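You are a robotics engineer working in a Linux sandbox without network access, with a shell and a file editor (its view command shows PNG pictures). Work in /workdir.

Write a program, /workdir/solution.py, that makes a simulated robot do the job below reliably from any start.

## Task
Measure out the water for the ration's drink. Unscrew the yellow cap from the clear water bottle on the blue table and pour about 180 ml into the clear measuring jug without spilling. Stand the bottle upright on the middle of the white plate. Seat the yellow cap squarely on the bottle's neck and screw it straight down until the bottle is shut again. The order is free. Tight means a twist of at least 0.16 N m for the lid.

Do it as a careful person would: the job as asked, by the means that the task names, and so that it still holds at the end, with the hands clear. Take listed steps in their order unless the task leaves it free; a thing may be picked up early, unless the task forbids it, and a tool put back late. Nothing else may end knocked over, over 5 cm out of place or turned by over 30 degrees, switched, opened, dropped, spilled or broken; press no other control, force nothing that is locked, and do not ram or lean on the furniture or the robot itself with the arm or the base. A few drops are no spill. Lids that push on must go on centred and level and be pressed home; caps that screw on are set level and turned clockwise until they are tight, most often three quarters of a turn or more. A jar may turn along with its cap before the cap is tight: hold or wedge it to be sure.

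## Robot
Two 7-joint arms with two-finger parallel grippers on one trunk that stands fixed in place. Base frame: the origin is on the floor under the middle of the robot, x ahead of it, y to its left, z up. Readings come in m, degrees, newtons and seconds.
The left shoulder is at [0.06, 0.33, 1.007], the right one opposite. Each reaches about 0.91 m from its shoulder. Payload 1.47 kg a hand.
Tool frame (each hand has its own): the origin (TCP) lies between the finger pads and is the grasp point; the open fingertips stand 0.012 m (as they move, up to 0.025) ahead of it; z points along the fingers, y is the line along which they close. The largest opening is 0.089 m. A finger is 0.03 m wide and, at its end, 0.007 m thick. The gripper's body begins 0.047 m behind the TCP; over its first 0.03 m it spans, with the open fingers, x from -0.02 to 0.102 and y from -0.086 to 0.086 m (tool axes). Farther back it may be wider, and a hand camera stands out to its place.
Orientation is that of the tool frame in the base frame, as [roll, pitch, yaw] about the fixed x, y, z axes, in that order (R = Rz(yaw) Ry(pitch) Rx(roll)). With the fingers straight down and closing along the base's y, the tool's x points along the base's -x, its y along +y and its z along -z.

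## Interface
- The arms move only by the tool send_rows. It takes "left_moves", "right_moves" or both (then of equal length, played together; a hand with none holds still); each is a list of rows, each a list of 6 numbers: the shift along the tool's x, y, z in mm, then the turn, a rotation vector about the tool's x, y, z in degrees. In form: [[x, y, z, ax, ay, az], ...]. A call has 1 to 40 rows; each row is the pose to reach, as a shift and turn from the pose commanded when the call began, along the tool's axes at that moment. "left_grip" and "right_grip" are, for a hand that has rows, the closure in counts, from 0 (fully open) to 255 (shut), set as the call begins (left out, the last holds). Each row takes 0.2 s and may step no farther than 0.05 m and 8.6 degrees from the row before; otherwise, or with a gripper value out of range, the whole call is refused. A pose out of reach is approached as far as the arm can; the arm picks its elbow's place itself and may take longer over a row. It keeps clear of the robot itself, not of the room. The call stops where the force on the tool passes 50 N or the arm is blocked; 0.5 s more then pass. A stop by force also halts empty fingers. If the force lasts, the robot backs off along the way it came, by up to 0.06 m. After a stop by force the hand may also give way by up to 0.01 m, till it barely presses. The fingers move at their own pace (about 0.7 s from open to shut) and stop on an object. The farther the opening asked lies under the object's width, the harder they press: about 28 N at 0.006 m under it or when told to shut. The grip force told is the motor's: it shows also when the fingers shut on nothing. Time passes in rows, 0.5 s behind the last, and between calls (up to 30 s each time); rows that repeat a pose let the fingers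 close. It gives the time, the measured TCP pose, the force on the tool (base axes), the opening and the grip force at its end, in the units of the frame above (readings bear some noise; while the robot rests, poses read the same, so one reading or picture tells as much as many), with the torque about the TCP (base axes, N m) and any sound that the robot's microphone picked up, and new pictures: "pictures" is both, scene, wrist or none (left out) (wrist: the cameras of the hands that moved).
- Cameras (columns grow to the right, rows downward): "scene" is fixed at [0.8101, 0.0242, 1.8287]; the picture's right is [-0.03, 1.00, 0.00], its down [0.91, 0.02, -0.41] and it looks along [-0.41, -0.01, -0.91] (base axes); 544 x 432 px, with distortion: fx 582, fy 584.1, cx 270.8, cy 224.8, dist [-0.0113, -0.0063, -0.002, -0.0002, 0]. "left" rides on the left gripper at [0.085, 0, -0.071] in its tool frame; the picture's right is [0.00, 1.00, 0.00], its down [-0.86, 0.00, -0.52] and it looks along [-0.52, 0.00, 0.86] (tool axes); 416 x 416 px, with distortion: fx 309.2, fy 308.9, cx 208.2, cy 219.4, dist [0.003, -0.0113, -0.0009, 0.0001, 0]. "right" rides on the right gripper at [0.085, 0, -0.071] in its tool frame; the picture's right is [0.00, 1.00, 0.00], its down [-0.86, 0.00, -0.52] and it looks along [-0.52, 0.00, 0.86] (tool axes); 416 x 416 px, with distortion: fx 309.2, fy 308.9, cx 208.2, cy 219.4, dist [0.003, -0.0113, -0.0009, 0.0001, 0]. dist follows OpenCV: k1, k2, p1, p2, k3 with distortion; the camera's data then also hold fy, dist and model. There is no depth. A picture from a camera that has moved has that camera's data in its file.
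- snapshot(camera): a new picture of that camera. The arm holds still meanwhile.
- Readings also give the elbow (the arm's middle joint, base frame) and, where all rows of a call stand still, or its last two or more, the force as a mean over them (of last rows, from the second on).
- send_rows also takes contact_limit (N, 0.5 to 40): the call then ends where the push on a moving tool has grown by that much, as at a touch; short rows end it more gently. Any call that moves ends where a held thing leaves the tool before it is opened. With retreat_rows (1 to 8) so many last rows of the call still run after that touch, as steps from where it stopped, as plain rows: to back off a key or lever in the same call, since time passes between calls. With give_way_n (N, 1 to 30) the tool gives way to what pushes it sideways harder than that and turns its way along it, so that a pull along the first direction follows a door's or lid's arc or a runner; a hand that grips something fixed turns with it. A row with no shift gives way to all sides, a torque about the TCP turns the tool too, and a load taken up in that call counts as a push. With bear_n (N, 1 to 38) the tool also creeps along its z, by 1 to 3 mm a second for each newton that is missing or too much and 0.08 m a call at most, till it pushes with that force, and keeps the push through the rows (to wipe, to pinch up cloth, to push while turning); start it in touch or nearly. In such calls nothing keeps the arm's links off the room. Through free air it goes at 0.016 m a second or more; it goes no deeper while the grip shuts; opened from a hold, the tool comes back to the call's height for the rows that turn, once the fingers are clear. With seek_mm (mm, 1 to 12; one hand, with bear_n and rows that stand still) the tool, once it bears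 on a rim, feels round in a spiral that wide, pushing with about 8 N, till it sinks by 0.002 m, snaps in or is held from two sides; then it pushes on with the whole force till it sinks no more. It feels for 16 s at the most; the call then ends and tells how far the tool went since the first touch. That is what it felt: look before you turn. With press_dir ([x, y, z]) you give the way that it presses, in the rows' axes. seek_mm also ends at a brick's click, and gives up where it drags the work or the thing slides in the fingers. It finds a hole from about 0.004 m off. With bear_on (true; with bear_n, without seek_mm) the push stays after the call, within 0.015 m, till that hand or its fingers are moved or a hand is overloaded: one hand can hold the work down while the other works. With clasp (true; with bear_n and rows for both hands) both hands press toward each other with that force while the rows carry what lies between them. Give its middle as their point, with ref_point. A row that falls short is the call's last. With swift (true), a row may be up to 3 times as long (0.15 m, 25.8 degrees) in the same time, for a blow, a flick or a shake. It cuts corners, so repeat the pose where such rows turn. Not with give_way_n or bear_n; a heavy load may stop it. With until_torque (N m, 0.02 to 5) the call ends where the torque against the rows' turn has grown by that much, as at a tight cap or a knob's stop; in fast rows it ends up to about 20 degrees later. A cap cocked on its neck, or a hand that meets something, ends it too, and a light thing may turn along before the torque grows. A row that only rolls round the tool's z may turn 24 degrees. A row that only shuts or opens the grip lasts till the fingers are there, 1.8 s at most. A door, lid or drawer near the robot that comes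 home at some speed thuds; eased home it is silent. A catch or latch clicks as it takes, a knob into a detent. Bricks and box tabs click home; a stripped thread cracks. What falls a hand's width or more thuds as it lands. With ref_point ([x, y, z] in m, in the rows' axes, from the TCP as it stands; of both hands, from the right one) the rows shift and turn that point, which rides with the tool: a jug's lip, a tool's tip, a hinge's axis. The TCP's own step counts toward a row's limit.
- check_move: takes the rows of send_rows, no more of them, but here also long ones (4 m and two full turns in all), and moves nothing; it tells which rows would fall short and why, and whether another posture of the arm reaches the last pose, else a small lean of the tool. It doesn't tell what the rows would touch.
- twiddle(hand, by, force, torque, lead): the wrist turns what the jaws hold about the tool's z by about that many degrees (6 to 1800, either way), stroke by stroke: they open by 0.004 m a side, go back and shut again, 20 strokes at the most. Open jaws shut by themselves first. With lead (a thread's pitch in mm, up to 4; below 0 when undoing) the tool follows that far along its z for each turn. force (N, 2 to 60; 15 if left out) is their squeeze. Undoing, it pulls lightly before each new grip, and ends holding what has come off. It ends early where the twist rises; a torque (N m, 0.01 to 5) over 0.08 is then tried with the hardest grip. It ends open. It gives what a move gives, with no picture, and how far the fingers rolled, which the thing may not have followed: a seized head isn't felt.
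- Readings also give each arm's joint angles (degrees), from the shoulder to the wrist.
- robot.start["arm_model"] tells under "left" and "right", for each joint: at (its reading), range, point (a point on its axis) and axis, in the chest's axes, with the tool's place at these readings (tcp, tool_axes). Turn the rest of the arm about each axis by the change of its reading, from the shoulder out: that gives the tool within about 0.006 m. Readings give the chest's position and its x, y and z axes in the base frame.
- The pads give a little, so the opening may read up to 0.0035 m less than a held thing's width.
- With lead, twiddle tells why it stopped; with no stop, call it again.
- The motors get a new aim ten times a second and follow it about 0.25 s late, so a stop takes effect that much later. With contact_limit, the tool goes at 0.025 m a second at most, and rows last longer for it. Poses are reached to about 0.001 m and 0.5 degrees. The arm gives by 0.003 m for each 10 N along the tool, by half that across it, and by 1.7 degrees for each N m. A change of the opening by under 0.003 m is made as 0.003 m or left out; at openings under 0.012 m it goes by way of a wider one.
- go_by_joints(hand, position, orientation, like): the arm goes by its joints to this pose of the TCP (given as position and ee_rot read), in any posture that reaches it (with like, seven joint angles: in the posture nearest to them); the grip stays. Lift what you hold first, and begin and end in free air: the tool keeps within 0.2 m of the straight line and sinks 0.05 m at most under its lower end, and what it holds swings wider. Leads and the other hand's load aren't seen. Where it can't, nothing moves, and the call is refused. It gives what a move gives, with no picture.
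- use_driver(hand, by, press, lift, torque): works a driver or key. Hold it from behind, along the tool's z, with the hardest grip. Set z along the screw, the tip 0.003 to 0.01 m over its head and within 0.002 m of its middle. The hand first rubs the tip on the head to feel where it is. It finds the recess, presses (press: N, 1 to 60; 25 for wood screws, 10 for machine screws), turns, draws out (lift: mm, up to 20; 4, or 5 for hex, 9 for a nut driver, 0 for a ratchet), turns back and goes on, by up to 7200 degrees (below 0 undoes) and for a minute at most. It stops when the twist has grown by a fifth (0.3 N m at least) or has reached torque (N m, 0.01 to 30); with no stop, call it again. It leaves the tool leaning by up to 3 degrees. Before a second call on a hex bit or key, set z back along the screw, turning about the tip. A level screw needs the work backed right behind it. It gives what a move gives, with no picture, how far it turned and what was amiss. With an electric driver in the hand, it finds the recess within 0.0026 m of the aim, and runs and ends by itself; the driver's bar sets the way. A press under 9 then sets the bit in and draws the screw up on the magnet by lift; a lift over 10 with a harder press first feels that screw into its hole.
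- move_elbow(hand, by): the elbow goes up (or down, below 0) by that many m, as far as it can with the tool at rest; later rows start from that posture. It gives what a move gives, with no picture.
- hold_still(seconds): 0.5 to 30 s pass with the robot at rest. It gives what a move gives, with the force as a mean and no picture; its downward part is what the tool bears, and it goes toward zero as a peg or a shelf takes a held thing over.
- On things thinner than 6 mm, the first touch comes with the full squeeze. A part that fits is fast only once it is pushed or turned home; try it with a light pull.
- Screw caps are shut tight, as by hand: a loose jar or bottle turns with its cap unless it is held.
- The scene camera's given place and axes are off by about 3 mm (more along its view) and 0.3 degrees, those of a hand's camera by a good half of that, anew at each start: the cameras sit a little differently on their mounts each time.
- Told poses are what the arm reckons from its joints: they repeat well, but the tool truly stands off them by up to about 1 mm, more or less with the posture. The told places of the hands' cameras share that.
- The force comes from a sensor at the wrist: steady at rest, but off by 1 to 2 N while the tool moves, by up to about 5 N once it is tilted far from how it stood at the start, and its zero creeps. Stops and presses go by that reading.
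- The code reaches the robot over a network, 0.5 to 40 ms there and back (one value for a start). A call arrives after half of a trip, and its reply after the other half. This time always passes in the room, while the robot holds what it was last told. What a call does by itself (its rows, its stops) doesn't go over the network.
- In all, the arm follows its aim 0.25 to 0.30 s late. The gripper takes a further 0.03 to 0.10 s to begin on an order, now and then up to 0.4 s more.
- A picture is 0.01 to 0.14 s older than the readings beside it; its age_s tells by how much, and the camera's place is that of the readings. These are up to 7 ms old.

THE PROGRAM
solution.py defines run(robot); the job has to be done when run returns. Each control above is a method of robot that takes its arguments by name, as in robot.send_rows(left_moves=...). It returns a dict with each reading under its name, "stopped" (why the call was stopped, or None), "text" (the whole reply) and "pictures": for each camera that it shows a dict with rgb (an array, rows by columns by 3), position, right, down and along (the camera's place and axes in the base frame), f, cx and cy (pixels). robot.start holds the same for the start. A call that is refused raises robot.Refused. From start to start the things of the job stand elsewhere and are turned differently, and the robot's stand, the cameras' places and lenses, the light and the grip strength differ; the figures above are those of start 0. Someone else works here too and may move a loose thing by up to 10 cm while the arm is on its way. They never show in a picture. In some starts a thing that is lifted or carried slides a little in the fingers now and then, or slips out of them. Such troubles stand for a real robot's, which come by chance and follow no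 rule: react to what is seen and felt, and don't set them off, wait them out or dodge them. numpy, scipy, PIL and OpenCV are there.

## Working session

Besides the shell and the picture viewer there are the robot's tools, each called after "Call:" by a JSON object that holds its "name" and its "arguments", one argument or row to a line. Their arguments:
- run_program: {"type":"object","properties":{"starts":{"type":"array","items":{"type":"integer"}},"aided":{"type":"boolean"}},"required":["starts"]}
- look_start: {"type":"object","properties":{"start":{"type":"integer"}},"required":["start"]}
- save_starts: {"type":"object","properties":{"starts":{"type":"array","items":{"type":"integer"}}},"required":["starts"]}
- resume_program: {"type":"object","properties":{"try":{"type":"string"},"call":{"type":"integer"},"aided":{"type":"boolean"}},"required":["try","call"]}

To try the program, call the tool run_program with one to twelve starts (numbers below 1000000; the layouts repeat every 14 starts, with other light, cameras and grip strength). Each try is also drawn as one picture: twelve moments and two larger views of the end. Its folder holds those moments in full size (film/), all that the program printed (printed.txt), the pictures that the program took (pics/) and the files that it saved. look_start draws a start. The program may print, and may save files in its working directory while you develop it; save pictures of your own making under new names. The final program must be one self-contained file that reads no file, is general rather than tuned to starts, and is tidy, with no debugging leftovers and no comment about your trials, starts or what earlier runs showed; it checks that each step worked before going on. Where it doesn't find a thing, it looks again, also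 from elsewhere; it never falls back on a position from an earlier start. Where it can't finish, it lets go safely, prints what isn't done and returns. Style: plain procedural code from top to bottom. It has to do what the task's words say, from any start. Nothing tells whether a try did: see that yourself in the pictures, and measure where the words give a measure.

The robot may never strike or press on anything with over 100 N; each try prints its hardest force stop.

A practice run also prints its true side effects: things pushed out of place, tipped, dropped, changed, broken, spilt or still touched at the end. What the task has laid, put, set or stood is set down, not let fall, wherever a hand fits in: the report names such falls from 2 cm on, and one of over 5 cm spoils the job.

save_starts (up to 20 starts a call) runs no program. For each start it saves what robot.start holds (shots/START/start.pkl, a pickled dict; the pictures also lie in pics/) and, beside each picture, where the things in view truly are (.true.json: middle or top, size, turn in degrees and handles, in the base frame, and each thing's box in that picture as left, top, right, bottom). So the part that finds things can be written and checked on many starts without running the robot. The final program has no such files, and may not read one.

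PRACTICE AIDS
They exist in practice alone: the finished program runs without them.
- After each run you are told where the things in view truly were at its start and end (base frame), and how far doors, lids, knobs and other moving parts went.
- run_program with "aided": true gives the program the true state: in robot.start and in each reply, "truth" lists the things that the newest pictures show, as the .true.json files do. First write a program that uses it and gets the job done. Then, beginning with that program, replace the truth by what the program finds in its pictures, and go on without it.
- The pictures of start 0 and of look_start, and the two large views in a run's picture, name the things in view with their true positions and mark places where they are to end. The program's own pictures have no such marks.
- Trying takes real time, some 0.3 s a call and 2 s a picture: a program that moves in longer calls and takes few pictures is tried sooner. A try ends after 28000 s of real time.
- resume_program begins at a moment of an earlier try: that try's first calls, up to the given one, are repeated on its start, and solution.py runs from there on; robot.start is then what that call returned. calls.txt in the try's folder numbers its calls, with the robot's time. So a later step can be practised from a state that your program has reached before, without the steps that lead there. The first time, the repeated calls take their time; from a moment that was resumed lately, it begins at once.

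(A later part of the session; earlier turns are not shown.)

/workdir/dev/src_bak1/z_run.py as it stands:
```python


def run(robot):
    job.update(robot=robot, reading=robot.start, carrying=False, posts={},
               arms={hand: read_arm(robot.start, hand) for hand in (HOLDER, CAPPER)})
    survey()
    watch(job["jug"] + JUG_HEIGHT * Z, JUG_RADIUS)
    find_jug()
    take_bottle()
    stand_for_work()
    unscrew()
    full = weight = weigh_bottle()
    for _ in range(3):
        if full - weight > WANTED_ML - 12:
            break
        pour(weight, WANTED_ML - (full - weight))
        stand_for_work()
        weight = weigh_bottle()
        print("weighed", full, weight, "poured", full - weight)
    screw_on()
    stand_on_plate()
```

```bash
cd /workdir && cat src/e_steps.py src/z_run.py
```

```text
# ---------------------------------------------------------------- handling the bottle

def side_yaws(place):
    """Headings for the holder's level fingers at a place, and how much each one is disliked."""
    outward = place - job["arms"][HOLDER]["points"][1]
    offsets = np.arange(-60, 61, 10.0)
    return np.degrees(np.arctan2(outward[1], outward[0])) + 30 + offsets, np.abs(offsets) / 40


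def finger_heading():
    tool = pose(HOLDER)[1]
    return float(np.degrees(np.arctan2(tool[1, 2], tool[0, 2])))


def side_route(foot, yaw, stages):
    """Level poses at a bottle's stand; each stage is a distance behind it and a height."""
    return [(foot + height * Z - back * heading(yaw), level_tool(yaw)) for back, height in stages]


def grip_bottle():
    if not 0.052 < set_opening(HOLDER, 0) < 2 * BOTTLE_RADIUS + 0.003:
        set_opening(HOLDER, FULL_OPENING)
        raise Unfinished("the fingers did not close on the bottle")
    job["posts"].pop("bottle", None)


def release_bottle():
    set_opening(HOLDER, FULL_OPENING)
    note_bottle(job["bottle"])


def close_in(first):
    """Go on with the approach, looking before each stage, and grip. If things have moved, back out and say False."""
    yaw, foot = finger_heading(), job["bottle"]
    for stage in range(first, len(APPROACH)):
        if find_bottle([HOLDER, CAPPER] if stage < 3 else [HOLDER]) > 0.03 or (stage < 3 and find_jug() > 0.025):
            move(HOLDER, side_route(foot, yaw, APPROACH[stage - 1::-1]))
            return False
        foot = job["bottle"]
        move(HOLDER, side_route(foot, yaw, APPROACH[stage:stage + 1]), step=0.015)
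    grip_bottle()
    return True


def take_bottle():
    """Grasp the standing bottle from the side, unless it is held already."""
    if holds(HOLDER):
        return
    set_opening(HOLDER, FULL_OPENING)
    for _ in range(4):
        yaws, dislikes = side_yaws(job["bottle"])
        routes = [side_route(job["bottle"], yaw, APPROACH) for yaw in yaws]
        swing_to_route(HOLDER, routes, dislikes, SIDE_POSTURES, ("bottle",))
        if close_in(1):
            return
    raise Unfinished("the bottle did not stay where it was seen")


def carry(routes, dislikes):
    """Carry the upright bottle to the start of the best of some routes: low if it can, climbing well before the end."""
    place, tool = pose(HOLDER)[0], level_tool(finger_heading())
    ways = []
    for height, route in itertools.product((CARRY_HEIGHT, JUG_HEIGHT + 0.05), routes):
        (goal, goal_tool), z = route[0], job["table"] + GRASP_HEIGHT + height
        short = goal + (place - goal) * 0.1 / max(0.1, apart(place, goal))
        corners = (short, z), (short, max(z, goal[2])), (goal, max(z, goal[2]))
        ways.append([(at_height(place, z), tool)] + [(at_height(*corner), goal_tool) for corner in corners] + route)
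    ranked = ranked_routes(HOLDER, ways, np.concatenate([dislikes, np.add(dislikes, 0.7)]))
    if not ranked:
        raise Unfinished("there is no free way to carry the bottle")
    move(HOLDER, ways[ranked[0][1]][:5], step=0.015, turn=4)


def carry_over(spots):
    """Carry the bottle over the best of some spots, each given with its dislike, to stand it there."""
    routes, dislikes = [], []
    for spot, dislike in spots:
        yaws, yaw_dislikes = side_yaws(spot)
        routes += [side_route(spot, yaw, [(0, GRASP_HEIGHT + CARRY_HEIGHT), (0, GRASP_HEIGHT)] + RETREAT) for yaw in yaws]
        dislikes += list(dislike + yaw_dislikes)
    carry(routes, dislikes)


def set_down(z, stages):
    """Lower the bottle until it stands on a surface at about this height, let go and draw back by some stages."""
    touched = lower(HOLDER, z + GRASP_HEIGHT - 0.015, 3)
    if not touched or not holds(HOLDER):
        raise Unfinished("the bottle was not set down")
    job["bottle"] = at_height(pose(HOLDER)[0], z)
    release_bottle()
    move(HOLDER, side_route(job["bottle"], finger_heading(), RETREAT[:stages]), step=0.012)


def bare_spots(near, room):
    """Bare spots on the table that the capper reaches from above, each with its dislike; the best first."""
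    spots = [at_height(cell, job["table"]) for cell in job["cells"][::4, ::4][job["bare distance"][::4, ::4] > room]]
    spots = [spot for spot in spots if apart(spot, job["jug"]) > 0.16 and apart(spot, job["plate"]) > 0.15]
    spots = [near] * (apart(near, job["jug"]) > 0.12 and apart(near, job["plate"]) > 0.13) + spots
    dislikes = [4 * apart(spot, near) + 0.5 * (spot is not near) for spot in spots]
    routes = [[(spot + height * Z, hanging_tool(0)) for height in (0.31, CAP_TOP)] for spot in spots]
    best = {}
    for cost, index, _ in ranked_routes(CAPPER, routes, dislikes, TOP_POSTURES, ("bottle", "other arm")):
        best.setdefault(index, cost)
    if not best:
        raise Unfinished("there is no bare spot within reach")
    return [(spots[index], cost) for index, cost in best.items()][:8]


def stand_for_work():
    """Have the bottle standing on the table within the capper's reach, and held squarely."""
    for _ in range(3):
        take_bottle()
        spots = bare_spots(job["bottle"], 0.065)
        if spots[0][0] is job["bottle"] and np.linalg.norm(pose(HOLDER)[0] - job["bottle"] - GRASP_HEIGHT * Z) < 0.015:
            return
        carry_over(spots)
        set_down(job["table"], 2)  # it may have slid in the fingers, so it is taken anew
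        if close_in(3):
            return
    raise Unfinished("the bottle did not stay where it was set down")


def weigh_bottle():
    """The standing bottle's weight as a volume of water: the load that goes when it is let go just off the table."""
    weights, (place, tool) = [], pose(HOLDER)
    for _ in range(5):
        move(HOLDER, [(place + 0.003 * Z, tool)])
        held = borne_ml(HOLDER)
        release_bottle()
        weights.append(held - borne_ml(HOLDER))
        place, job["bottle"] = place + 0.001 * tool[:, 2], job["bottle"] + 0.001 * tool[:, 2]  # each grip nudges it on
        move(HOLDER, [(place, tool)])
        grip_bottle()
    return float(np.mean(sorted(weights)[1:-1]))


# ---------------------------------------------------------------- the cap

def centre_over(middle, length, top):
    """Bring the capper over a yellow part, to work at a cap's top this high. Return that point and the tool's axes.

    Two looks from opposite sides cancel the offset of the camera.
    """
    hover, low = at_height(middle, top + 0.08), at_height(middle, top + 0.01)
    routes = [[(hover, hanging_tool(yaw + share * turn)) for share in (0, 0.5, 1)] + [(low, hanging_tool(yaw + turn))]
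              for yaw in range(0, 360, 30) for turn in (-180, 180)]
    routes = [[(at_height(middle, job["table"] + CAP_TOP + 0.08), route[0][1])] + route for route in routes]
    for _ in range(3):
        route = swing_to_route(CAPPER, routes, np.zeros(len(routes)), TOP_POSTURES)
        seen = []
        for stages in (route[1:2], route[2:4]):
            move(CAPPER, stages, turn=8)
            found = sightings(picture(CAPPER), length, middle[2] if length == RING_LENGTH else None)
            found = [(share, place) for place, share in found if share > 0.6 and apart(place, middle) < 0.03]
            seen += [max(found, key=lambda sighting: sighting[0])[1]] if found else []
        if len(seen) == 2 and apart(*seen) < 0.016:
            return at_height(np.mean(seen, 0), top), route[-1][1]
        rise(CAPPER)
        routes = [other for other in routes if abs(other[0][1][:, 0] @ route[0][1][:, 0]) < 0.7]
    raise Unfinished("the cap or the neck is not seen from above")


def centre_over_neck():
    length, height = yellow_part()
    top, tool = centre_over(job["bottle"] + height * Z, length, job["bottle"][2] + CAP_TOP)
    job["bottle"] = at_height(top, job["bottle"][2])
    return top, tool


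def feel_cap(top, tool):
    """The height of the cap's top, felt with the shut fingertips."""
    set_opening(CAPPER, 0)
    above = top + (SHUT_TIPS_AHEAD + 0.015) * Z
    move(CAPPER, [(at_height(above, pose(CAPPER)[0][2]), tool), (above, tool)])
    if not lower(CAPPER, above[2] - 0.03, 3):
        raise Unfinished("the cap was not felt")
    height = pose(CAPPER)[0][2] - SHUT_TIPS_AHEAD
    move(CAPPER, [(above, tool)])
    set_opening(CAPPER, 0.06)
    return height


def grip_cap():
    if abs(set_opening(CAPPER, 0) - 2 * CAP_RADIUS) > 0.002:
        set_opening(CAPPER, 0.06)
        raise Unfinished("the fingers did not close on the cap")


def take_cap(top, tool):
    """Grip the cap from above, and return how high its top was felt to be."""
    height = feel_cap(top, tool)
    move(CAPPER, [(at_height(top, height + 0.0105), tool)], step=0.01)
    grip_cap()
    return height


def regain_cap():
    """Look for the cap that has left the fingers. It may be on the neck again; from the table it is picked up."""
    neck, level = job["bottle"] + YELLOW_MIDDLE * Z, job["table"] + CAP_LENGTH / 2
    for camera in looks([CAPPER], at_height(pose(CAPPER)[0], level), 0.1):
        if any(share > 0.75 and np.linalg.norm(place - neck) < 0.03 for place, share in sightings(camera, YELLOW_LENGTH)):
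            job["open"] = False
            return
        for place, share in sightings(camera, CAP_LENGTH, level):
            if share > 0.75 and 0.04 < apart(place, neck) < 0.6:
                take_cap(*centre_over(place, CAP_LENGTH, job["table"] + CAP_LENGTH))
                rise(CAPPER)
                return
    raise Unfinished("the fallen cap is not found")


def open_bottle():
    """Have the cap off the bottle and in the capper's fingers."""
    stand_for_work()
    if job["open"] and not holds(CAPPER):
        regain_cap()
    if job["open"]:
        return
    job.setdefault("shut top", take_cap(*centre_over_neck()))
    job["table"] = job["bottle"][2] = job["shut top"] - CAP_TOP
    job["table doubt"] = 0.002
    for _ in range(3):
        if "come off" in str(call("twiddle", hand=CAPPER, by=-900, force=30, lead=-THREAD_PITCH_MM)["stopped"]):
            job["open"] = True
            rise(CAPPER)
            return
    raise Unfinished("the cap did not come off")


def seat_cap():
    """Set the held cap on the neck and take it anew, as it may have slid in the fingers."""
    top, tool = centre_over_neck()
    seated = top + 0.0125 * Z
    move(CAPPER, [(at_height(seated, pose(CAPPER)[0][2]), tool), (seated + 0.022 * Z, tool)])
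    if not lower(CAPPER, seated[2] - 0.014, 4):
        raise Unfinished("the cap did not meet the neck")
    if pose(CAPPER)[0][2] > seated[2] + 0.0035:
        call("send_rows", **{CAPPER + "_moves": [STILL] * 3}, bear_n=8, seek_mm=6)
    if pose(CAPPER)[0][2] > seated[2] + 0.0035:
        raise Unfinished("the cap did not sink onto the neck")
    job["open"] = False
    set_opening(CAPPER, 0.042)
    place = pose(CAPPER)[0]
    for z in (seated[2] + 0.004, seated[2]):
        move(CAPPER, [(at_height(place, z), tool)])
    grip_cap()
    call("send_rows", **{CAPPER + "_moves": [STILL] * 3}, bear_n=5)


def shut_bottle():
    """Seat the cap and screw it down; it has to end tight and as low as it stood at first."""
    open_bottle()
    seat_cap()
    reading = call("twiddle", hand=CAPPER, by=720, force=30, lead=THREAD_PITCH_MM, torque=1.5 * TIGHT_TORQUE)
    set_opening(CAPPER, 0.06)
    place, tool = pose(CAPPER)
    move(CAPPER, [(place + 0.04 * Z, tool)])
    height = feel_cap(at_height(place, job["shut top"]), tool)
    rise(CAPPER)
    if "torque" not in str(reading["stopped"]) or abs(height - job["shut top"]) > 0.0012:
        raise Unfinished("the cap is not screwed tight")
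    release_bottle()
    move(HOLDER, side_route(job["bottle"], finger_heading(), APPROACH[-1:]))
    grip_bottle()


# ---------------------------------------------------------------- pouring

def pouring_pose(jug, yaw, tilt):
    """The holder's pose with the bottle tilted toward the jug, its mouth coming over the jug's middle."""
    height = np.interp(tilt, (0, 30, 70, 92, 115), (0.138, 0.11, 0.055, 0.055, 0.095))
    return jug + (JUG_HEIGHT + height) * Z - 0.14 * level_tool(yaw)[:, 1], level_tool(yaw) @ turned(Z, tilt)


def hand_tilt():
    return float(np.degrees(np.arccos(np.clip(pose(HOLDER)[1][2, 0], -1, 1))))


def tilt_bottle(end):
    tilts = np.linspace(hand_tilt(), end, int(abs(end - hand_tilt()) // 4) + 2)[1:]
    move(HOLDER, [pouring_pose(*job["aim"], tilt) for tilt in tilts], turn=6)


def tilt_that_keeps(weight):
    return float(np.interp(weight, KEPT_WEIGHTS[::-1], KEEPING_TILTS[::-1]))


def drained(weights, tilts, seconds):
    """What is left of the weights after some time; the flow grows with the power 1.25 of what a tilt cannot keep."""
    excess = np.maximum(weights - np.interp(tilts, KEEPING_TILTS, KEPT_WEIGHTS), 0)
    return weights - excess + excess / (1 + OUTFLOW * excess ** 0.25 * seconds) ** 4


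def bring_to_jug(weight):
    """Tilt the open bottle to just short of pouring, with its mouth seen to be over the jug."""
    for _ in range(4):
        watch(job["jug"] + JUG_HEIGHT * Z, JUG_RADIUS)
        find_jug()
        for _ in range(3):
            yaws, dislikes = side_yaws(job["jug"])
            carry([[pouring_pose(job["jug"], yaw, tilt) for tilt in (0, 30, 70, 92, 110)] for yaw in yaws], dislikes)
            if find_jug() < 0.012:
                break
        job["aim"] = job["jug"], finger_heading()
        tilt_bottle(tilt_that_keeps(weight + 40) - 2)
        if find_jug() < 0.02 and apart(find_mouth(), job["jug"]) < JUG_RADIUS - 0.025:
            return
        tilt_bottle(0)
        stand_for_work()
    raise Unfinished("the bottle's mouth could not be brought over the jug")


def pour(weight, amount):
    """Pour an amount in small steps of tilt, and return what the bottle must have weighed before.

    The force reading jumps with every move, so only its fall during a rest tells of the flow. Many guesses at the true
    weight and at how the bottle leans in the fingers are followed at once; each counts by how well it foretells the fall.
    """
    random, count = np.random.default_rng(0), 8000
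    before, leans = weight + 0.018 * weight * random.standard_t(4, count), 0.12 * random.standard_t(2, count)
    weights, misfits = before, np.zeros(count)
    clock, load = job["reading"]["time_s"], None
    for _ in range(150):
        last_load, load = load, borne_ml(HOLDER)
        tilt, now = hand_tilt(), job["reading"]["time_s"] - 0.25
        leans += (random.random(count) < 0.002) * random.normal(0, 1.5, count)
        last_weights, weights, clock = weights, drained(weights, tilt + leans, now - clock), now
        if last_load is not None:
            misfits += 4 * np.log1p(((load - last_load - weights + last_weights) / 2.1) ** 2 / 7)
        first, left, soon, settled, lean = np.average(
            [before, weights, drained(weights, tilt + leans, 1), drained(weights, tilt + leans, 1e6), leans],
            axis=1, weights=np.exp(misfits.min() - misfits))
        goal = first - amount
        if soon < goal or (left - settled < 2 and tilt > KEEPING_TILTS[-1] - 1) or not holds(HOLDER):
            break
        if left - settled < 16 and settled > goal - 4 and tilt < KEEPING_TILTS[-1] - 1:
            tilt_bottle(np.clip(tilt_that_keeps(max(left - 60, goal - 10)) - lean, tilt + 0.4, tilt + 3.9))
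            now, load = job["reading"]["time_s"] - 0.4, None
            weights, clock = drained(weights, tilt + leans, now - clock), now
    tilt_bottle(0)
    return first


def measure_out():
    """Pour, weigh the bottle again, and top up if much is missing."""
    for _ in range(4):
        open_bottle()
        weight = weigh_bottle()
        poured = job.get("full weight", weight) - weight
        if poured > WANTED_ML - 20:
            print(f"By the bottle's weight, the jug holds {poured:.0f} ml.")
            return
        bring_to_jug(weight)
        first = "full weight" not in job
        job.setdefault("full weight", weight)
        weight = pour(weight, WANTED_ML - poured)
        if first:
            job["full weight"] = weight
    raise Unfinished("too little water came out")


# ---------------------------------------------------------------- the plate

def stand_on_plate():
    """Stand the bottle on the plate, draw back and see that it is on the middle."""
    for _ in range(4):
        if holds(HOLDER):
            watch(job["plate"] + PLATE_HEIGHT * Z, PLATE_RADIUS)
            for _ in range(4):
                carry_over([(job["plate"] + PLATE_FLOOR * Z, 0)])
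                if find_plate([CAPPER]) < 0.015:
                    break
            move(HOLDER, [(at_height(job["plate"], pose(HOLDER)[0][2]), level_tool(finger_heading()))])
            set_down(job["table"] + PLATE_FLOOR, len(RETREAT))
        find_bottle([HOLDER])
        find_plate([HOLDER, CAPPER])
        if apart(job["bottle"], job["plate"]) < 0.014:
            return
        rise(HOLDER)
        take_bottle()
    raise Unfinished("the bottle is not on the middle of the plate")


# ---------------------------------------------------------------- the whole job

def recover():
    """After a mishap: right the bottle, and raise the capper and, if it is empty, the holder."""
    if "table" not in job:
        return
    if "aim" in job and hand_tilt() > 5:
        tilt_bottle(0)
    if not (job["open"] and holds(CAPPER)):
        set_opening(CAPPER, 0.06)
    rise(CAPPER)
    if not holds(HOLDER):
        if "bottle" not in job["posts"]:
            job["bottle"] = at_height(pose(HOLDER)[0], job["table"])
        release_bottle()
        rise(HOLDER)


def put_bottle_down():
    if holds(HOLDER):
        carry_over(bare_spots(job["bottle"], 0.065))
        set_down(job["table"], len(RETREAT))


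def put_cap_down():
    if holds(CAPPER):
        spots = [(spot, dislike) for spot, dislike in bare_spots(job["bottle"] + 0.12 * Y, 0.04)]
        routes = [[(spot + height * Z, hanging_tool(0)) for height in (0.31, 0.04)] for spot, _ in spots]
        move(CAPPER, swing_to_route(CAPPER, routes, [dislike for _, dislike in spots], TOP_POSTURES))
        if lower(CAPPER, job["table"] + 0.01, 3):
            set_opening(CAPPER, 0.06)
        rise(CAPPER)


def succeeds(*actions):
    try:
        for action in actions:
            action()
    except (Unfinished, job["robot"].Refused) as trouble:
        print(f"Trouble: {trouble}.")
        return False
    return True


def run(robot):
    job.clear()
    job.update(robot=robot, reading=robot.start, open=False, posts={},
               arms={hand: read_arm(robot.start, hand) for hand in (HOLDER, CAPPER)})
    steps = [(survey, "finding the things"), (open_bottle, "opening the bottle"), (measure_out, "pouring the water"),
             (shut_bottle, "screwing the cap on"), (stand_on_plate, "standing the bottle on the plate")]
    for index, (step, _) in enumerate(steps):
        if not (succeeds(step) or succeeds(recover, step) or succeeds(recover, step)):
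            for action in (recover, put_bottle_down, put_cap_down):
                succeeds(action)
            print("Not done: " + ", ".join(name for _, name in steps[index:]) + ".")
            return
    print("The water is measured out, and the shut bottle stands on the plate.")
```

```bash
cd /workdir && cat src/c_sight.py src/d_track.py; cat dev/log.py; cat dev/build.sh
```

```text
# ---------------------------------------------------------------- seeing

def project(camera, points):
    """Pixels of points in the base frame; those behind the camera land outside the picture."""
    offset = np.asarray(points, float) - camera["position"]
    depth = np.maximum(offset @ camera["along"], 1e-6)
    x, y = (np.clip(offset @ camera[axis] / depth, -1.2, 1.2) for axis in ("right", "down"))
    (k1, k2, p1, p2, k3), r2 = camera["dist"], x * x + y * y
    gain = 1 + r2 * (k1 + r2 * (k2 + r2 * k3))
    return np.stack([camera["cx"] + camera["f"] * (x * gain + 2 * p1 * x * y + p2 * (r2 + 2 * x * x)),
                     camera["cy"] + camera["fy"] * (y * gain + 2 * p2 * x * y + p1 * (r2 + 2 * y * y))], -1)


def ray(camera, pixel):
    lens = np.array([[camera["f"], 0, camera["cx"]], [0, camera["fy"], camera["cy"]], [0, 0, 1]])
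    x, y = cv2.undistortPoints(np.reshape(pixel, (1, 1, 2)).astype(float), lens, np.array(camera["dist"]))[0, 0]
    way = x * camera["right"] + y * camera["down"] + camera["along"]
    return way / np.linalg.norm(way)


def grid(middle, reach, cell):
    steps = cell * np.arange(-round(reach / cell), round(reach / cell) + 1)
    return np.stack(np.meshgrid(middle[0] + steps, middle[1] + steps, indexing="ij"), -1)


def level_view(camera, cells, z):
    """The logarithm of the colours that the camera sees at cells of a level plane, and which cells it sees."""
    pixels = project(camera, np.dstack([cells, np.full(cells.shape[:2], z)])).astype(np.float32)
    seen = ((pixels > 1) & (pixels < np.array(camera["rgb"].shape[1::-1]) - 2)).all(-1)
    smooth = cv2.GaussianBlur(camera["rgb"].astype(np.float32), (0, 0), 0.7)
    return np.log(cv2.remap(smooth, pixels, None, cv2.INTER_LINEAR, borderMode=cv2.BORDER_REPLICATE) + 20), seen


def slopes(values):
    return cv2.Sobel(values, -1, 0, 1) + 1j * cv2.Sobel(values, -1, 1, 0)


def edge_field(camera, cells, z):
    """Edges of either sign on a level plane, as complex numbers: twice their direction, and a strength up to 1."""
    colours, seen = level_view(camera, cells, z)
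    squares = slopes(colours) ** 2
    real, imaginary, energy = (cv2.GaussianBlur(part(squares).sum(-1), (0, 0), 1.2) for part in (np.real, np.imag, np.abs))
    noise = np.percentile(energy[seen], 30) if seen.any() else 1.0
    return seen * (real + 1j * imaginary) / (energy + 2 * noise + 1e-9)


def outline_fit(field, outline, cell, power):
    """For each cell, how well a field follows a power of the inward normals of an outline round it: 1 at best."""
    half = int(np.abs(outline).max() / cell) + 2
    inward = 1j * (np.roll(outline, -1) - np.roll(outline, 1))
    kernel = np.zeros((2 * half + 1, 2 * half + 1), complex)
    spots = np.round([outline.real / cell, outline.imag / cell]).astype(int) + half
    np.add.at(kernel, tuple(spots), (inward / np.abs(inward)) ** power / len(outline))
    return sum(cv2.filter2D(part(field).astype(np.float32), -1, part(kernel).astype(np.float32),
                            borderType=cv2.BORDER_CONSTANT) for part in (np.real, np.imag))


def circle(radius, bulge=0.0):
    """A closed outline with a spout that points along -x."""
    angles = np.arange(0, 360, 2.0)
    return (radius + bulge * np.exp(-((angles - 180) / 19) ** 2)) * np.exp(1j * np.radians(angles))


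def peak(scores, cells):
    best = np.unravel_index(scores.argmax(), scores.shape)
    return float(scores[best]), at_height(cells[best], job["table"])


def spot_jug(camera, middle, reach):
    """The best match for the jug round a place: its score, its foot and the direction of its handle."""
    for cell, turns in ((0.003, range(0, 360, 30)), (0.0015, range(0, 360, 10))):
        cells = grid(middle, reach + 0.08, cell)
        rim, foot = (edge_field(camera, cells, job["table"] + height) for height in (JUG_HEIGHT, 0.004))
        foot = outline_fit(foot, circle(JUG_FOOT_RADIUS), cell, 2)
        rims = ((turn, circle(JUG_RADIUS, JUG_SPOUT) * np.exp(1j * np.radians(turn))) for turn in turns)
        score, middle, handle = max(((*peak(0.75 * outline_fit(rim, outline, cell, 2) + 0.25 * foot, cells), turn)
                                     for turn, outline in rims), key=lambda match: match[0])
        reach = 0.01
    return score, middle, handle


def spot_plate(camera, middle, reach):
    """The best match for the plate round a place, a disc that is paler than the table: its score and its foot."""
    cell = 0.002
    cells = grid(middle, reach + PLATE_RADIUS + 0.02, cell)
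    colours, seen = level_view(camera, cells, job["table"] + PLATE_HEIGHT)
    paler = slopes(cv2.GaussianBlur(colours[..., 0], (0, 0), 1.0))
    return peak(outline_fit(seen * paler / (np.abs(paler) + 0.15), circle(PLATE_RADIUS), cell, 1), cells)


def without_specks(patch):
    """A patch with whatever clings to it by a much thinner part taken off."""
    depth = cv2.distanceTransform(cv2.morphologyEx(patch, cv2.MORPH_CLOSE, np.ones((7, 7))), cv2.DIST_L2, 5)
    least = min(0.3 * depth.max(), 9)
    return patch * (cv2.distanceTransform(np.uint8(depth < least), cv2.DIST_L2, 5) < 1.1 * least + 0.5)


def yellow_patches(camera, solid):
    """For each yellow patch of a picture, how far it extends in each of the picture directions WAYS."""
    fine = cv2.resize(cv2.GaussianBlur(camera["rgb"].astype(np.float32), (0, 0), 0.6), None, fx=2, fy=2)
    red, green, blue = fine.transpose(2, 0, 1)
    yellowness = (red + green - 2 * blue) / (red + green + 60) * (green - blue > 0.6 * (red - blue))
    mask = cv2.morphologyEx(np.uint8(yellowness > 0.25), cv2.MORPH_OPEN, np.ones((3, 3)))
    count, labels = cv2.connectedComponents(cv2.dilate(mask, np.ones((7, 7))))
    patches = []
    for label in np.flatnonzero(np.bincount(labels[mask > 0], minlength=count) > 100):
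        patch = mask * (labels == label)
        core = np.uint8(patch * yellowness > 0.62 * (patch * yellowness).max())
        patch *= cv2.dilate(core, np.ones((9, 9)))  # drops duller things that touch it, such as wood
        pixels = np.argwhere(without_specks(patch) if solid else patch)[:, ::-1] / 2 - 0.25
        patches.append((pixels @ WAYS).max(0) + 0.25)
    return patches


def silhouette(camera, middle, length, axes):
    """How far a yellow cylinder, along the last of the axes, would extend in each of the WAYS."""
    rims = np.vstack([np.column_stack([radius * WAYS.T, np.full(WAYS.shape[1], height)]) for radius, height in
                      ((CAP_RADIUS, -length / 2), (CAP_RADIUS, length / 2 - 0.002), (CAP_RADIUS - 0.002, length / 2))])
    return (project(camera, middle + rims @ axes.T) @ WAYS).max(0)


def sightings(camera, length, z=None, axes=np.eye(3)):
    """Yellow cylinders in a picture, placed by their size or on a known level: (middle, share of outline that fits)."""
    found = []
    for extents in yellow_patches(camera, length != RING_LENGTH):
        way = ray(camera, 2 * WAYS @ extents / len(extents))
        width = (extents + np.roll(extents, len(extents) // 2)).max()
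        distance = 2.2 * CAP_RADIUS * camera["f"] / width if z is None else (z - camera["position"][2]) / way[2]
        if not 0.05 < distance < 1.6:
            continue
        guess, free = camera["position"] + distance * way, np.eye(3)[:3 if z is None else 2]
        slack, clear = 0.6 + width / 100, np.ones(len(extents), bool)
        if length == RING_LENGTH:  # its far half shows only through the neck
            nearer = guess - 0.01 * (way - (way @ axes[:, 2]) * axes[:, 2])
            toward = project(camera, nearer) - project(camera, guess)
            slack, clear = 2 * slack, toward @ WAYS > -0.15 * np.linalg.norm(toward)

        def misfit(shift):
            missing = (silhouette(camera, guess + shift @ free, length, axes) - extents)[clear] / slack
            return np.where(missing > 0, np.arctan(2 * missing) / 2, missing)

        fit = least_squares(misfit, np.zeros(len(free)), loss="soft_l1", x_scale=0.001, max_nfev=40)
        found.append((guess + fit.x @ free, np.mean(np.abs(fit.fun) < 0.6)))
    return found


def yellow_part():
    """Length and middle height of what is yellow on the bottle: the cap with the ring under it, or the ring alone."""
    return (RING_LENGTH, RING_MIDDLE) if job["open"] else (YELLOW_LENGTH, YELLOW_MIDDLE)


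def neck_estimates(camera):
    """Clear sightings of that part, each as its middle and the weight (inverse covariance) that it deserves."""
    (length, height), estimates = yellow_part(), []
    ring_from_above = job["open"] and camera["position"][2] > job["bottle"][2] + height + 0.12
    for middle, share in sightings(camera, length, job["bottle"][2] + height if ring_from_above else None):
        distance = np.linalg.norm(middle - camera["position"])
        along = np.outer(middle - camera["position"], middle - camera["position"]) / distance ** 2
        is_held_cap = job["open"] and np.linalg.norm((np.eye(3) - along) @ (pose(CAPPER)[0] - middle)) < 0.03
        if share > 0.75 and not is_held_cap:
            estimates.append((middle, (np.eye(3) - along) / (0.002 + 0.005 * distance) ** 2
                              + along / (distance * (0.025 + 0.06 * distance)) ** 2))
    return estimates


def fuse(estimates):
    """The place that fits several estimates best, its doubt along each axis, and how much they disagree."""
    spread = np.linalg.inv(sum(weight for _, weight in estimates))
    middle = spread @ sum(weight @ place for place, weight in estimates)
    return middle, np.sqrt(np.diag(spread)), sum((p - middle) @ weight @ (p - middle) for p, weight in estimates)


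def agreeing_groups(estimates):
    return [[other for other in estimates if fuse([estimate, other])[2] < 12] for estimate in estimates]


# ---------------------------------------------------------------- keeping track of the things

def picture(camera):
    return call("snapshot", camera=camera)["pictures"][camera]


def note_bottle(foot):
    job["bottle"] = foot
    job["posts"]["bottle"] = [(*foot[:2], BOTTLE_RADIUS, foot[2] + 0.14), (*foot[:2], 0.018, foot[2] + CAP_TOP)]


def note_jug(foot, handle):
    job["jug"] = foot
    job["posts"]["jug"] = [(*(foot + reach * heading(handle))[:2], radius, foot[2] + JUG_HEIGHT)
                           for reach, radius in ((0, JUG_RADIUS + 0.003), (0.085, 0.018), (-0.055, 0.018))]


def map_table(cameras):
    """Find where the table is bare (a camera sees its blue there) and where other things lie on it."""
    cells = grid(job["bottle"], 0.7, MAP_CELL)
    distance = {name: np.linalg.norm(cells - job[name][:2], axis=-1) for name in ("bottle", "jug", "plate")}
    bare = distance["bottle"] < 0.05
    for camera in cameras:
        colours, seen = level_view(camera, cells, job["table"])
        tint = colours - colours.mean(-1, keepdims=True)
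        sample = seen & (np.minimum.reduce(list(distance.values())) < 0.25) & (colours.mean(-1) > np.log(80))
        if sample.sum() > 500:
            blueness = tint[..., 2] - tint[..., 0]
            sample &= blueness > np.median(blueness[sample])
            bare |= (seen & (np.linalg.norm(tint - np.median(tint[sample], 0), axis=-1) < 0.07)
                     & (np.abs(colours.mean(-1) - np.median(colours[sample].mean(-1))) < 0.35))
    regions = cv2.connectedComponents(cv2.medianBlur(np.uint8(bare), 3), connectivity=4)[1]
    bare = np.uint8(regions == regions[len(cells) // 2, len(cells) // 2])
    top = cv2.fillConvexPoly(np.zeros_like(bare), cv2.convexHull(cv2.findNonZero(bare)), 1)
    clutter = (cv2.erode(top, np.ones((5, 5))) > bare) & (distance["jug"] > 0.12) & (distance["plate"] > 0.12)
    clutter = cv2.morphologyEx(np.uint8(clutter), cv2.MORPH_OPEN, np.ones((3, 3)))
    job["cells"] = cells
    job["bare distance"], job["clutter distance"] = (MAP_CELL * cv2.distanceTransform(mask, cv2.DIST_L2, 5)
                                                     for mask in (bare, 1 - clutter))


def spot_everything(cameras):
    """Place the bottle, and by it the table's height, then the jug and the plate. False if one is missing."""
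    middle_of_reach = job["arms"][HOLDER]["points"][1] * [1, 0, 1] + 0.5 * X
    estimates = [estimate for camera in cameras for estimate in neck_estimates(camera)]
    caps = [fuse(group) for group in agreeing_groups(estimates) if len(group) > 1]
    caps = [cap for cap in caps if cap[1][2] < 0.009 and np.linalg.norm(cap[0] - middle_of_reach) < 0.75]
    if not caps:
        return False
    middle, doubt, _ = min(caps, key=lambda cap: cap[1][2] + 0.001 * cap[2])
    job["table"], job["table doubt"] = middle[2] - YELLOW_MIDDLE, doubt[2]
    note_bottle(middle - YELLOW_MIDDLE * Z)
    plate_score, job["plate"] = max((spot_plate(camera, middle, 0.55) for camera in cameras), key=lambda m: m[0])
    jugs = [match for match in (spot_jug(camera, middle, 0.55) for camera in cameras)
            if apart(match[1], job["plate"]) > PLATE_RADIUS + 0.03]
    if plate_score < 0.6 or not any(match[0] > 0.65 for match in jugs):
        return False
    note_jug(*max(jugs, key=lambda match: match[0])[1:])
    map_table(cameras)
    return True


def survey():
    """Find the things in the first pictures; as long as one is missing, turn the hands and add more."""
    cameras = list(job["reading"]["pictures"].values())
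    starts = {hand: pose(hand) for hand in (HOLDER, CAPPER)}
    for ahead, rise, turn in ((0.08, 0.05, 0), (0.08, 0.05, 35), (0.08, 0.05, -35), (0.18, 0, 0), (0, 0, 0)):
        if spot_everything(cameras):
            watch(job["jug"] + JUG_HEIGHT * Z, JUG_RADIUS)
            find_jug()
            return
        for hand, (place, tool) in starts.items():
            move(hand, [(place + ahead * X + rise * Z, turned(Z, turn * np.sign(place[1])) @ tool)])
        cameras += [picture(HOLDER), picture(CAPPER)]
    raise Unfinished("the bottle, the jug and the plate were not all found")


def hidden_share(eye, points, hand):
    """The share of some points that an arm hides from an eye."""
    (centres,), radii = balls(hand, joints(hand))
    lines = points - eye
    share = np.clip((centres - eye) @ lines.T / (lines ** 2).sum(1), 0, 1)
    return (np.linalg.norm(eye + share[..., None] * lines - centres[:, None], axis=-1) < radii[:, None]).any(0).mean()


def watch(target, radius, elsewhere=False):
    """Bring the capper's camera to a clear view of a round thing, high up and on its own side."""
    job["tried views"] = job.get("tried views", []) + [pose(CAPPER)[0]] if elsewhere else []
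    outline = target + radius * np.array([heading(angle) for angle in range(0, 360, 20)])
    routes, dislikes = [], []
    for yaw, slant, distance in itertools.product(range(-135, 46, 30), (15, 30, 45, 60), (0.38, 0.5, 0.62, 0.78)):
        eye = target + distance * (np.cos(np.radians(slant)) * Z - np.sin(np.radians(slant)) * heading(yaw))
        tool = hanging_tool(yaw) @ turned(Y, 17 - slant)
        place = eye - tool @ CAMERA_PLACE
        if place[2] > job["table"] + 0.42:
            stale = sum(np.exp(-(np.linalg.norm(place - tried) / 0.15) ** 2) for tried in job["tried views"])
            routes.append([(place, tool)])
            dislikes.append(6 * hidden_share(eye, outline, HOLDER) + 4 * distance + (slant / 50) ** 2
                            + 2 * (target - place)[1] + 4 * stale)
    swing_to_route(CAPPER, routes, dislikes, TOP_POSTURES)


def looks(cameras, target, radius):
    """Pictures of a round thing, as long as more are asked for: by these cameras, the others, then from elsewhere."""
    for camera in dict.fromkeys(cameras + [CAPPER, "scene"]):
        yield picture(camera)
    for _ in range(3):
        watch(target, radius, elsewhere=True)
        yield picture(CAPPER)


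def find_jug():
    """Bring the jug's place up to date, and return how far it has moved."""
    for camera in looks([CAPPER], job["jug"] + JUG_HEIGHT * Z, JUG_RADIUS):
        score, foot, handle = spot_jug(camera, job["jug"], 0.1)
        moved = apart(foot, job["jug"])
        if score > (0.55 if moved < 0.015 else 0.66):
            note_jug(foot, handle)
            return moved
    raise Unfinished("the jug is no longer seen")


def find_plate(cameras):
    """Bring the plate's place up to date, and return how far it has moved."""
    for camera in looks(cameras, job["plate"] + PLATE_HEIGHT * Z, PLATE_RADIUS):
        score, foot = spot_plate(camera, job["plate"], 0.12)
        moved = apart(foot, job["plate"])
        if score > (0.5 if moved < 0.015 else 0.6):
            job["plate"] = foot
            return moved
    raise Unfinished("the plate is no longer seen")


def find_bottle(cameras):
    """Bring the place of the standing bottle up to date, and return how far it has moved."""
    height, estimates = yellow_part()[1], []
    expected = job["bottle"] + height * Z, np.diag(np.array([0.04, 0.04, job["table doubt"]]) ** -2)
    for attempt, camera in enumerate(looks(cameras, expected[0], 0.1)):
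        estimates += [estimate for estimate in neck_estimates(camera) if fuse([expected, estimate])[2] < 16]
        places = [fuse([expected] + group) for group in agreeing_groups(estimates)]
        places = [place for place in places if place[1].max() < 0.008]
        if places and attempt >= len(cameras) - 1:
            middle = min(places, key=lambda place: place[1].max() + 0.0003 * place[2])[0]
            if "shut top" not in job:  # until the cap has been felt, the table's height is known only by sight
                job["table"] = job["bottle"][2] = middle[2] - height
            moved = apart(middle, job["bottle"])
            note_bottle(at_height(middle, job["bottle"][2]))
            return moved
    raise Unfinished("the bottle is no longer seen standing")


def find_mouth():
    """Where the mouth of the held, tilted bottle is."""
    place, tool = pose(HOLDER)
    ring = place + (RING_MIDDLE - GRASP_HEIGHT) * tool[:, 0]
    for attempt in range(3):
        if attempt:
            watch(job["jug"] + JUG_HEIGHT * Z, JUG_RADIUS, elsewhere=True)
        found = [(share, middle) for middle, share in sightings(picture(CAPPER), RING_LENGTH, ring[2], tool[:, [1, 2, 0]])
                 if share > 0.4 and apart(middle, ring) < 0.08]
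        if found:
            return max(found, key=lambda sighting: sighting[0])[1] + (MOUTH_HEIGHT - RING_MIDDLE) * tool[:, 0]
    raise Unfinished("the bottle's mouth is not seen")


# ======== development logging (not part of the final program)
import pickle as _pk, time as _tm
np.set_printoptions(precision=4, suppress=True, linewidth=200)
_truth = {}; _last = {}; _scores = []; _log = open("log.txt", "w"); _calls = []
def LOG(*a):
    print(*a, file=_log, flush=True)
_call0 = call
def call(control, **k):
    try: r = _call0(control, **k)
    except job["robot"].Refused as e:
        LOG("   !! REFUSED", len(_calls), control, k.get("hand"), np.round(k.get("like", [])), e); raise
    _calls.append((control, k, {a: b for a, b in r.items() if a not in ("pictures", "text")}))
    for t in r.get("truth") or []:
        old = _truth.get(t["name"])
        if t["name"] in ("measuring jug", "side plate") and old and apart(old["centre"], t["centre"]) > 0.003:
            LOG("   !! TRUE MOVE", t["name"], old["centre"], t["centre"], "call", len(_calls)); print("MOVED", t["name"], len(_calls))
        _truth[t["name"]] = t
    if control == "snapshot" and r.get("truth"):
        names = [t["name"] for t in r["truth"]]
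        for n, h in (("water bottle", HOLDER), ("lid", CAPPER)):
            if n in names:
                t = _truth[n]; p, R = pose(h); d = R.T @ (np.array(t["centre"]) - p)
                held = job["reading"][h + "_finger_force"] > 10 and np.linalg.norm(d) < 0.06
                state = np.array([*(d * 1000), t["tilt"] - np.degrees(np.arccos(np.clip(R[2, 0] if h == HOLDER else -R[2, 2], -1, 1)))]) if held else np.array([*np.array(t["centre"]) * 1000, t["tilt"]])
                if n not in _last or np.abs(state - _last[n]).max() > 2.5:
                    _last[n] = state; LOG("    ~ true", n, "inhand" if held else "at", np.round(state), "call", len(_calls))
    if r.get("stopped") or r.get("sound") or control == "twiddle":
        h = k.get("hand") or ("left" if "left_moves" in k else "right")
        LOG("   call", len(_calls), control, h, "t", r["time_s"], "STOP", str(r.get("stopped")).replace("the force on the tool changed by as much as was asked; the commanded pose now lies on the row's line, as far along as the tool got", "touch"), r.get("sound") or "", r[h + "_position"], r[h + "_contact_force"], r[h + "_moment"], r[h + "_opening"], r.get("fingers rolled"))
    return r
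def _tru(name):
    t = _truth.get({"bottle": "water bottle", "jug": "measuring jug", "plate": "side plate"}[name])
    if not t: return None
    p = at_height(t["centre"], t["foot_top_z"][0])
    return p - 0.0135 * heading(t["yaw"]) if name == "jug" else p
def _wrap(name, things=(), result=False):
    f = globals().get(name)
    if f is None: return
    def g(*a, **k):
        t0 = _tm.process_time(); n0 = len(_calls)
        out = f(*a, **k)
        if result:
            _scores.append(f"{out[0]:.2f}" if not isinstance(out, list) else "/".join(f"{o[1]:.2f}" for o in out if o[1] > 0.4 and apart(o[0], job.get("bottle", o[0])) < 0.15) or "-")
        elif things:
            LOG(name, n0, " ".join(f"{n} err {np.round((job[n] - _tru(n)) * 1000, 1) if _tru(n) is not None else job[n]}" for n in things if n in job), *_scores); _scores.clear()
        else:
            LOG(name, f"{n0}-{len(_calls)} t", job["reading"].get("time_s"), round(out, 4) if isinstance(out, (float, np.floating)) else out if isinstance(out, (bool, str)) else "", *(["L", np.round(joints("left")).astype(int), "R", np.round(joints("right")).astype(int)] if name in ("close_in", "carry", "open_bottle") else []))
        return out
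    globals()[name] = g
_wrap("survey", ("bottle", "jug", "plate")); _wrap("find_jug", ("jug",)); _wrap("find_plate", ("plate",)); _wrap("find_bottle", ("bottle",))
_wrap("centre_over_neck", ("bottle",))
for _n in ("watch", "take_bottle", "carry", "set_down", "stand_for_work", "weigh_bottle", "feel_cap", "open_bottle", "shut_bottle", "measure_out", "close_in", "bring_to_jug", "pour", "stand_on_plate", "seat_cap", "regain_cap", "recover"): _wrap(_n)
for _n in ("spot_jug", "spot_plate", "sightings"): _wrap(_n, result=True)
_fm0 = find_mouth
def find_mouth():
    m = _fm0(); LOG("find_mouth", len(_calls), "from jug", np.round(1000 * pose(HOLDER)[1].T @ (m - at_height(job["jug"], m[2]))), *_scores); _scores.clear(); return m
_run0 = run
def run(robot):
    for t in robot.start.get("truth") or []: _truth[t["name"]] = t
    try: _run0(robot)
    except Exception as e:
        import traceback; LOG(traceback.format_exc()); print("FAILED", repr(e), "call", len(_calls))
        for c in ("scene", "left", "right"): picture(c)
    finally:
        _pk.dump(_calls, open("calls.pkl", "wb")); print("calls", len(_calls), "time", job["reading"].get("time_s"))
_print0 = print
def print(*a, **k):
    _print0(*a, **k)
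    if "file" not in k: _print0("  PRINT", len(_calls), *a, file=_log, flush=True)
cd /workdir; cat src/*.py "$@" > solution.py; python3 -m py_compile solution.py
```

```bash
cd /workdir && sh dev/build.sh dev/log.py && cp -r src dev/src_bak2
```

```text
(no output)
```

Call:
{"name": "run_program", "arguments": {
  "starts": [19,20,17,18,23,24,25,26],
  "aided": true
}}

```text
start 19: the program ran to its end; ended at 346 s after 201 calls; force stops 0; side effects: none; picture: runs/030_start19/film.png
truly, at the start (base frame, m): water bottle middle [0.559, -0.066, 0.856], turned 42.0 degrees; measuring jug middle [0.504, 0.232, 0.822], turned -165.0 degrees; side plate middle [0.842, -0.325, 0.76], turned 17.0 degrees; lid middle [0.559, -0.066, 0.96], turned 42.0 degrees
truly, at the end (base frame, m): water bottle middle [0.84, -0.318, 0.863], turned -14.0 degrees; measuring jug middle [0.504, 0.232, 0.822], turned -165.0 degrees; side plate middle [0.842, -0.325, 0.76], turned 17.0 degrees; lid middle [0.84, -0.318, 0.966], turned -173.0 degrees; dial middle [0.658, 0.375, 0.798], turned to 0.0 degrees (shut 0.0, open 355.0); pouch stand middle [0.813, 0.261, 0.8], turned 135.0 degrees; kitchen timer middle [0.658, 0.375, 0.767], turned -45.0 degrees
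truly, parts that move: dial turns from 0 (shut) to 355 (open) degrees: 0 at the start, 0 to 0 on the way, 0 at the end
By the bottle's weight, the jug holds 177 ml.
The water is measured out, and the shut bottle stands on the plate.
calls 201 time 346.0

start 20: the program ran to its end; ended at 348 s after 204 calls; force stops 0; side effects: none; picture: runs/030_start20/film.png
truly, at the start (base frame, m): water bottle middle [0.402, -0.421, 0.856], turned 132.0 degrees; measuring jug middle [0.513, -0.041, 0.822], turned -38.0 degrees; side plate middle [0.319, -0.669, 0.76], turned 138.0 degrees; lid middle [0.402, -0.421, 0.96], turned 132.0 degrees
truly, at the end (base frame, m): water bottle middle [0.321, -0.669, 0.863], turned 83.0 degrees; measuring jug middle [0.513, -0.041, 0.822], turned -38.0 degrees; side plate middle [0.319, -0.669, 0.76], turned 138.0 degrees; lid middle [0.321, -0.669, 0.966], turned -57.0 degrees
truly, parts that move: dial turns from 0 (shut) to 355 (open) degrees: 0 at the start, 0 to 0 on the way, 0 at the end; kitchen scale tare button slides from 0 (shut) to 2 (open) mm: -0 at the start, -0 to -0 on the way, -0 at the end
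By the bottle's weight, the jug holds 181 ml.
The water is measured out, and the shut bottle stands on the plate.
calls 204 time 347.5

start 17: the program ran to its end; ended at 349 s after 201 calls; force stops 0; side effects: none; picture: runs/030_start17/film.png
truly, at the start (base frame, m): water bottle middle [0.729, -0.121, 0.856], turned 125.0 degrees; measuring jug middle [0.431, 0.252, 0.822], turned -119.0 degrees; side plate middle [0.787, -0.319, 0.76], turned -21.0 degrees; lid middle [0.729, -0.121, 0.96], turned 125.0 degrees
truly, at the end (base frame, m): water bottle middle [0.788, -0.316, 0.863], turned 105.0 degrees; measuring jug middle [0.431, 0.252, 0.822], turned -119.0 degrees; side plate middle [0.787, -0.319, 0.76], turned -21.0 degrees; lid middle [0.788, -0.316, 0.966], turned -64.0 degrees
truly, parts that move: dial turns from 0 (shut) to 355 (open) degrees: 0 at the start, 0 to 0 on the way, 0 at the end; kitchen scale tare button slides from 0 (shut) to 2 (open) mm: -0 at the start, -0 to -0 on the way, -0 at the end
By the bottle's weight, the jug holds 177 ml.
The water is measured out, and the shut bottle stands on the plate.
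calls 201 time 348.8

start 18: the program ran to its end; ended at 316 s after 190 calls; force stops 0; side effects: none; picture: runs/030_start18/film.png
truly, at the start (base frame, m): water bottle middle [0.59, 0.045, 0.856], turned -149.0 degrees; measuring jug middle [0.434, 0.315, 0.822], turned -11.0 degrees; side plate middle [0.735, -0.231, 0.76], turned -131.0 degrees; lid middle [0.59, 0.045, 0.96], turned -149.0 degrees
truly, at the end (base frame, m): water bottle middle [0.737, -0.232, 0.863], turned 173.0 degrees; measuring jug middle [0.434, 0.315, 0.822], turned -11.0 degrees; side plate middle [0.735, -0.231, 0.76], turned -131.0 degrees; lid middle [0.737, -0.232, 0.966], turned 10.0 degrees
truly, parts that move: dial turns from 0 (shut) to 355 (open) degrees: 0 at the start, 0 to 0 on the way, 0 at the end; kitchen scale tare button slides from 0 (shut) to 2 (open) mm: -0 at the start, -0 to -0 on the way, -0 at the end
By the bottle's weight, the jug holds 183 ml.
The water is measured out, and the shut bottle stands on the plate.
calls 190 time 316.3

start 23: the program ran to its end; ended at 311 s after 187 calls; force stops 0; side effects: none; picture: runs/030_start23/film.png
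truly, at the start (base frame, m): water bottle middle [0.54, 0.056, 0.856], turned -178.0 degrees; measuring jug middle [0.521, 0.264, 0.822], turned 81.0 degrees; side plate middle [0.641, -0.18, 0.76], turned 45.0 degrees; lid middle [0.54, 0.056, 0.96], turned -178.0 degrees
truly, at the end (base frame, m): water bottle middle [0.641, -0.181, 0.863], turned 150.0 degrees; measuring jug middle [0.521, 0.264, 0.822], turned 81.0 degrees; side plate middle [0.641, -0.18, 0.76], turned 45.0 degrees; lid middle [0.641, -0.181, 0.966], turned 4.0 degrees
truly, parts that move: dial turns from 0 (shut) to 355 (open) degrees: 0 at the start, 0 to 0 on the way, 0 at the end; kitchen scale tare button slides from 0 (shut) to 2 (open) mm: -0 at the start, -0 to -0 on the way, -0 at the end
By the bottle's weight, the jug holds 178 ml.
The water is measured out, and the shut bottle stands on the plate.
calls 187 time 311.4

start 24: the program ran to its end; ended at 326 s after 193 calls; force stops 0; side effects: none; picture: runs/030_start24/film.png
truly, at the start (base frame, m): water bottle middle [0.571, 0.083, 0.856], turned -153.0 degrees; measuring jug middle [0.477, 0.4, 0.822], turned -41.0 degrees; side plate middle [0.774, -0.299, 0.76], turned -43.0 degrees; lid middle [0.571, 0.083, 0.96], turned -153.0 degrees
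truly, at the end (base frame, m): water bottle middle [0.766, -0.293, 0.863], turned 178.0 degrees; measuring jug middle [0.477, 0.4, 0.822], turned -41.0 degrees; side plate middle [0.774, -0.299, 0.76], turned -44.0 degrees; lid middle [0.766, -0.293, 0.966], turned 2.0 degrees
truly, parts that move: dial turns from 0 (shut) to 355 (open) degrees: 0 at the start, 0 to 0 on the way, 0 at the end; kitchen scale tare button slides from 0 (shut) to 2 (open) mm: -0 at the start, -0 to -0 on the way, -0 at the end
By the bottle's weight, the jug holds 177 ml.
The water is measured out, and the shut bottle stands on the plate.
calls 193 time 325.5

start 25: the program ran to its end; ended at 321 s after 192 calls; force stops 0; side effects: none; picture: runs/030_start25/film.png
truly, at the start (base frame, m): water bottle middle [0.518, -0.005, 0.856], turned -7.0 degrees; measuring jug middle [0.391, 0.284, 0.822], turned -134.0 degrees; side plate middle [0.664, -0.213, 0.76], turned -18.0 degrees; lid middle [0.518, -0.005, 0.96], turned -7.0 degrees
truly, at the end (base frame, m): water bottle middle [0.66, -0.213, 0.863], turned -57.0 degrees; measuring jug middle [0.391, 0.284, 0.822], turned -134.0 degrees; side plate middle [0.664, -0.213, 0.76], turned -18.0 degrees; lid middle [0.66, -0.213, 0.966], turned 141.0 degrees
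truly, parts that move: dial turns from 0 (shut) to 355 (open) degrees: 0 at the start, 0 to 0 on the way, 0 at the end
By the bottle's weight, the jug holds 179 ml.
The water is measured out, and the shut bottle stands on the plate.
calls 192 time 320.6

start 26: the program ran to its end; ended at 316 s after 193 calls; force stops 0; side effects: none; picture: runs/030_start26/film.png
truly, at the start (base frame, m): water bottle middle [0.559, 0.013, 0.856], turned 20.0 degrees; measuring jug middle [0.507, 0.247, 0.822], turned 36.0 degrees; side plate middle [0.722, -0.236, 0.76], turned 47.0 degrees; lid middle [0.559, 0.013, 0.96], turned 20.0 degrees
truly, at the end (base frame, m): water bottle middle [0.725, -0.236, 0.863], turned -37.0 degrees; measuring jug middle [0.507, 0.247, 0.822], turned 36.0 degrees; side plate middle [0.722, -0.236, 0.76], turned 47.0 degrees; lid middle [0.725, -0.236, 0.966], turned -167.0 degrees
truly, parts that move: dial turns from 0 (shut) to 355 (open) degrees: 0 at the start, 0 to 0 on the way, 0 at the end
By the bottle's weight, the jug holds 172 ml.
The water is measured out, and the shut bottle stands on the plate.
calls 193 time 316.3
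```

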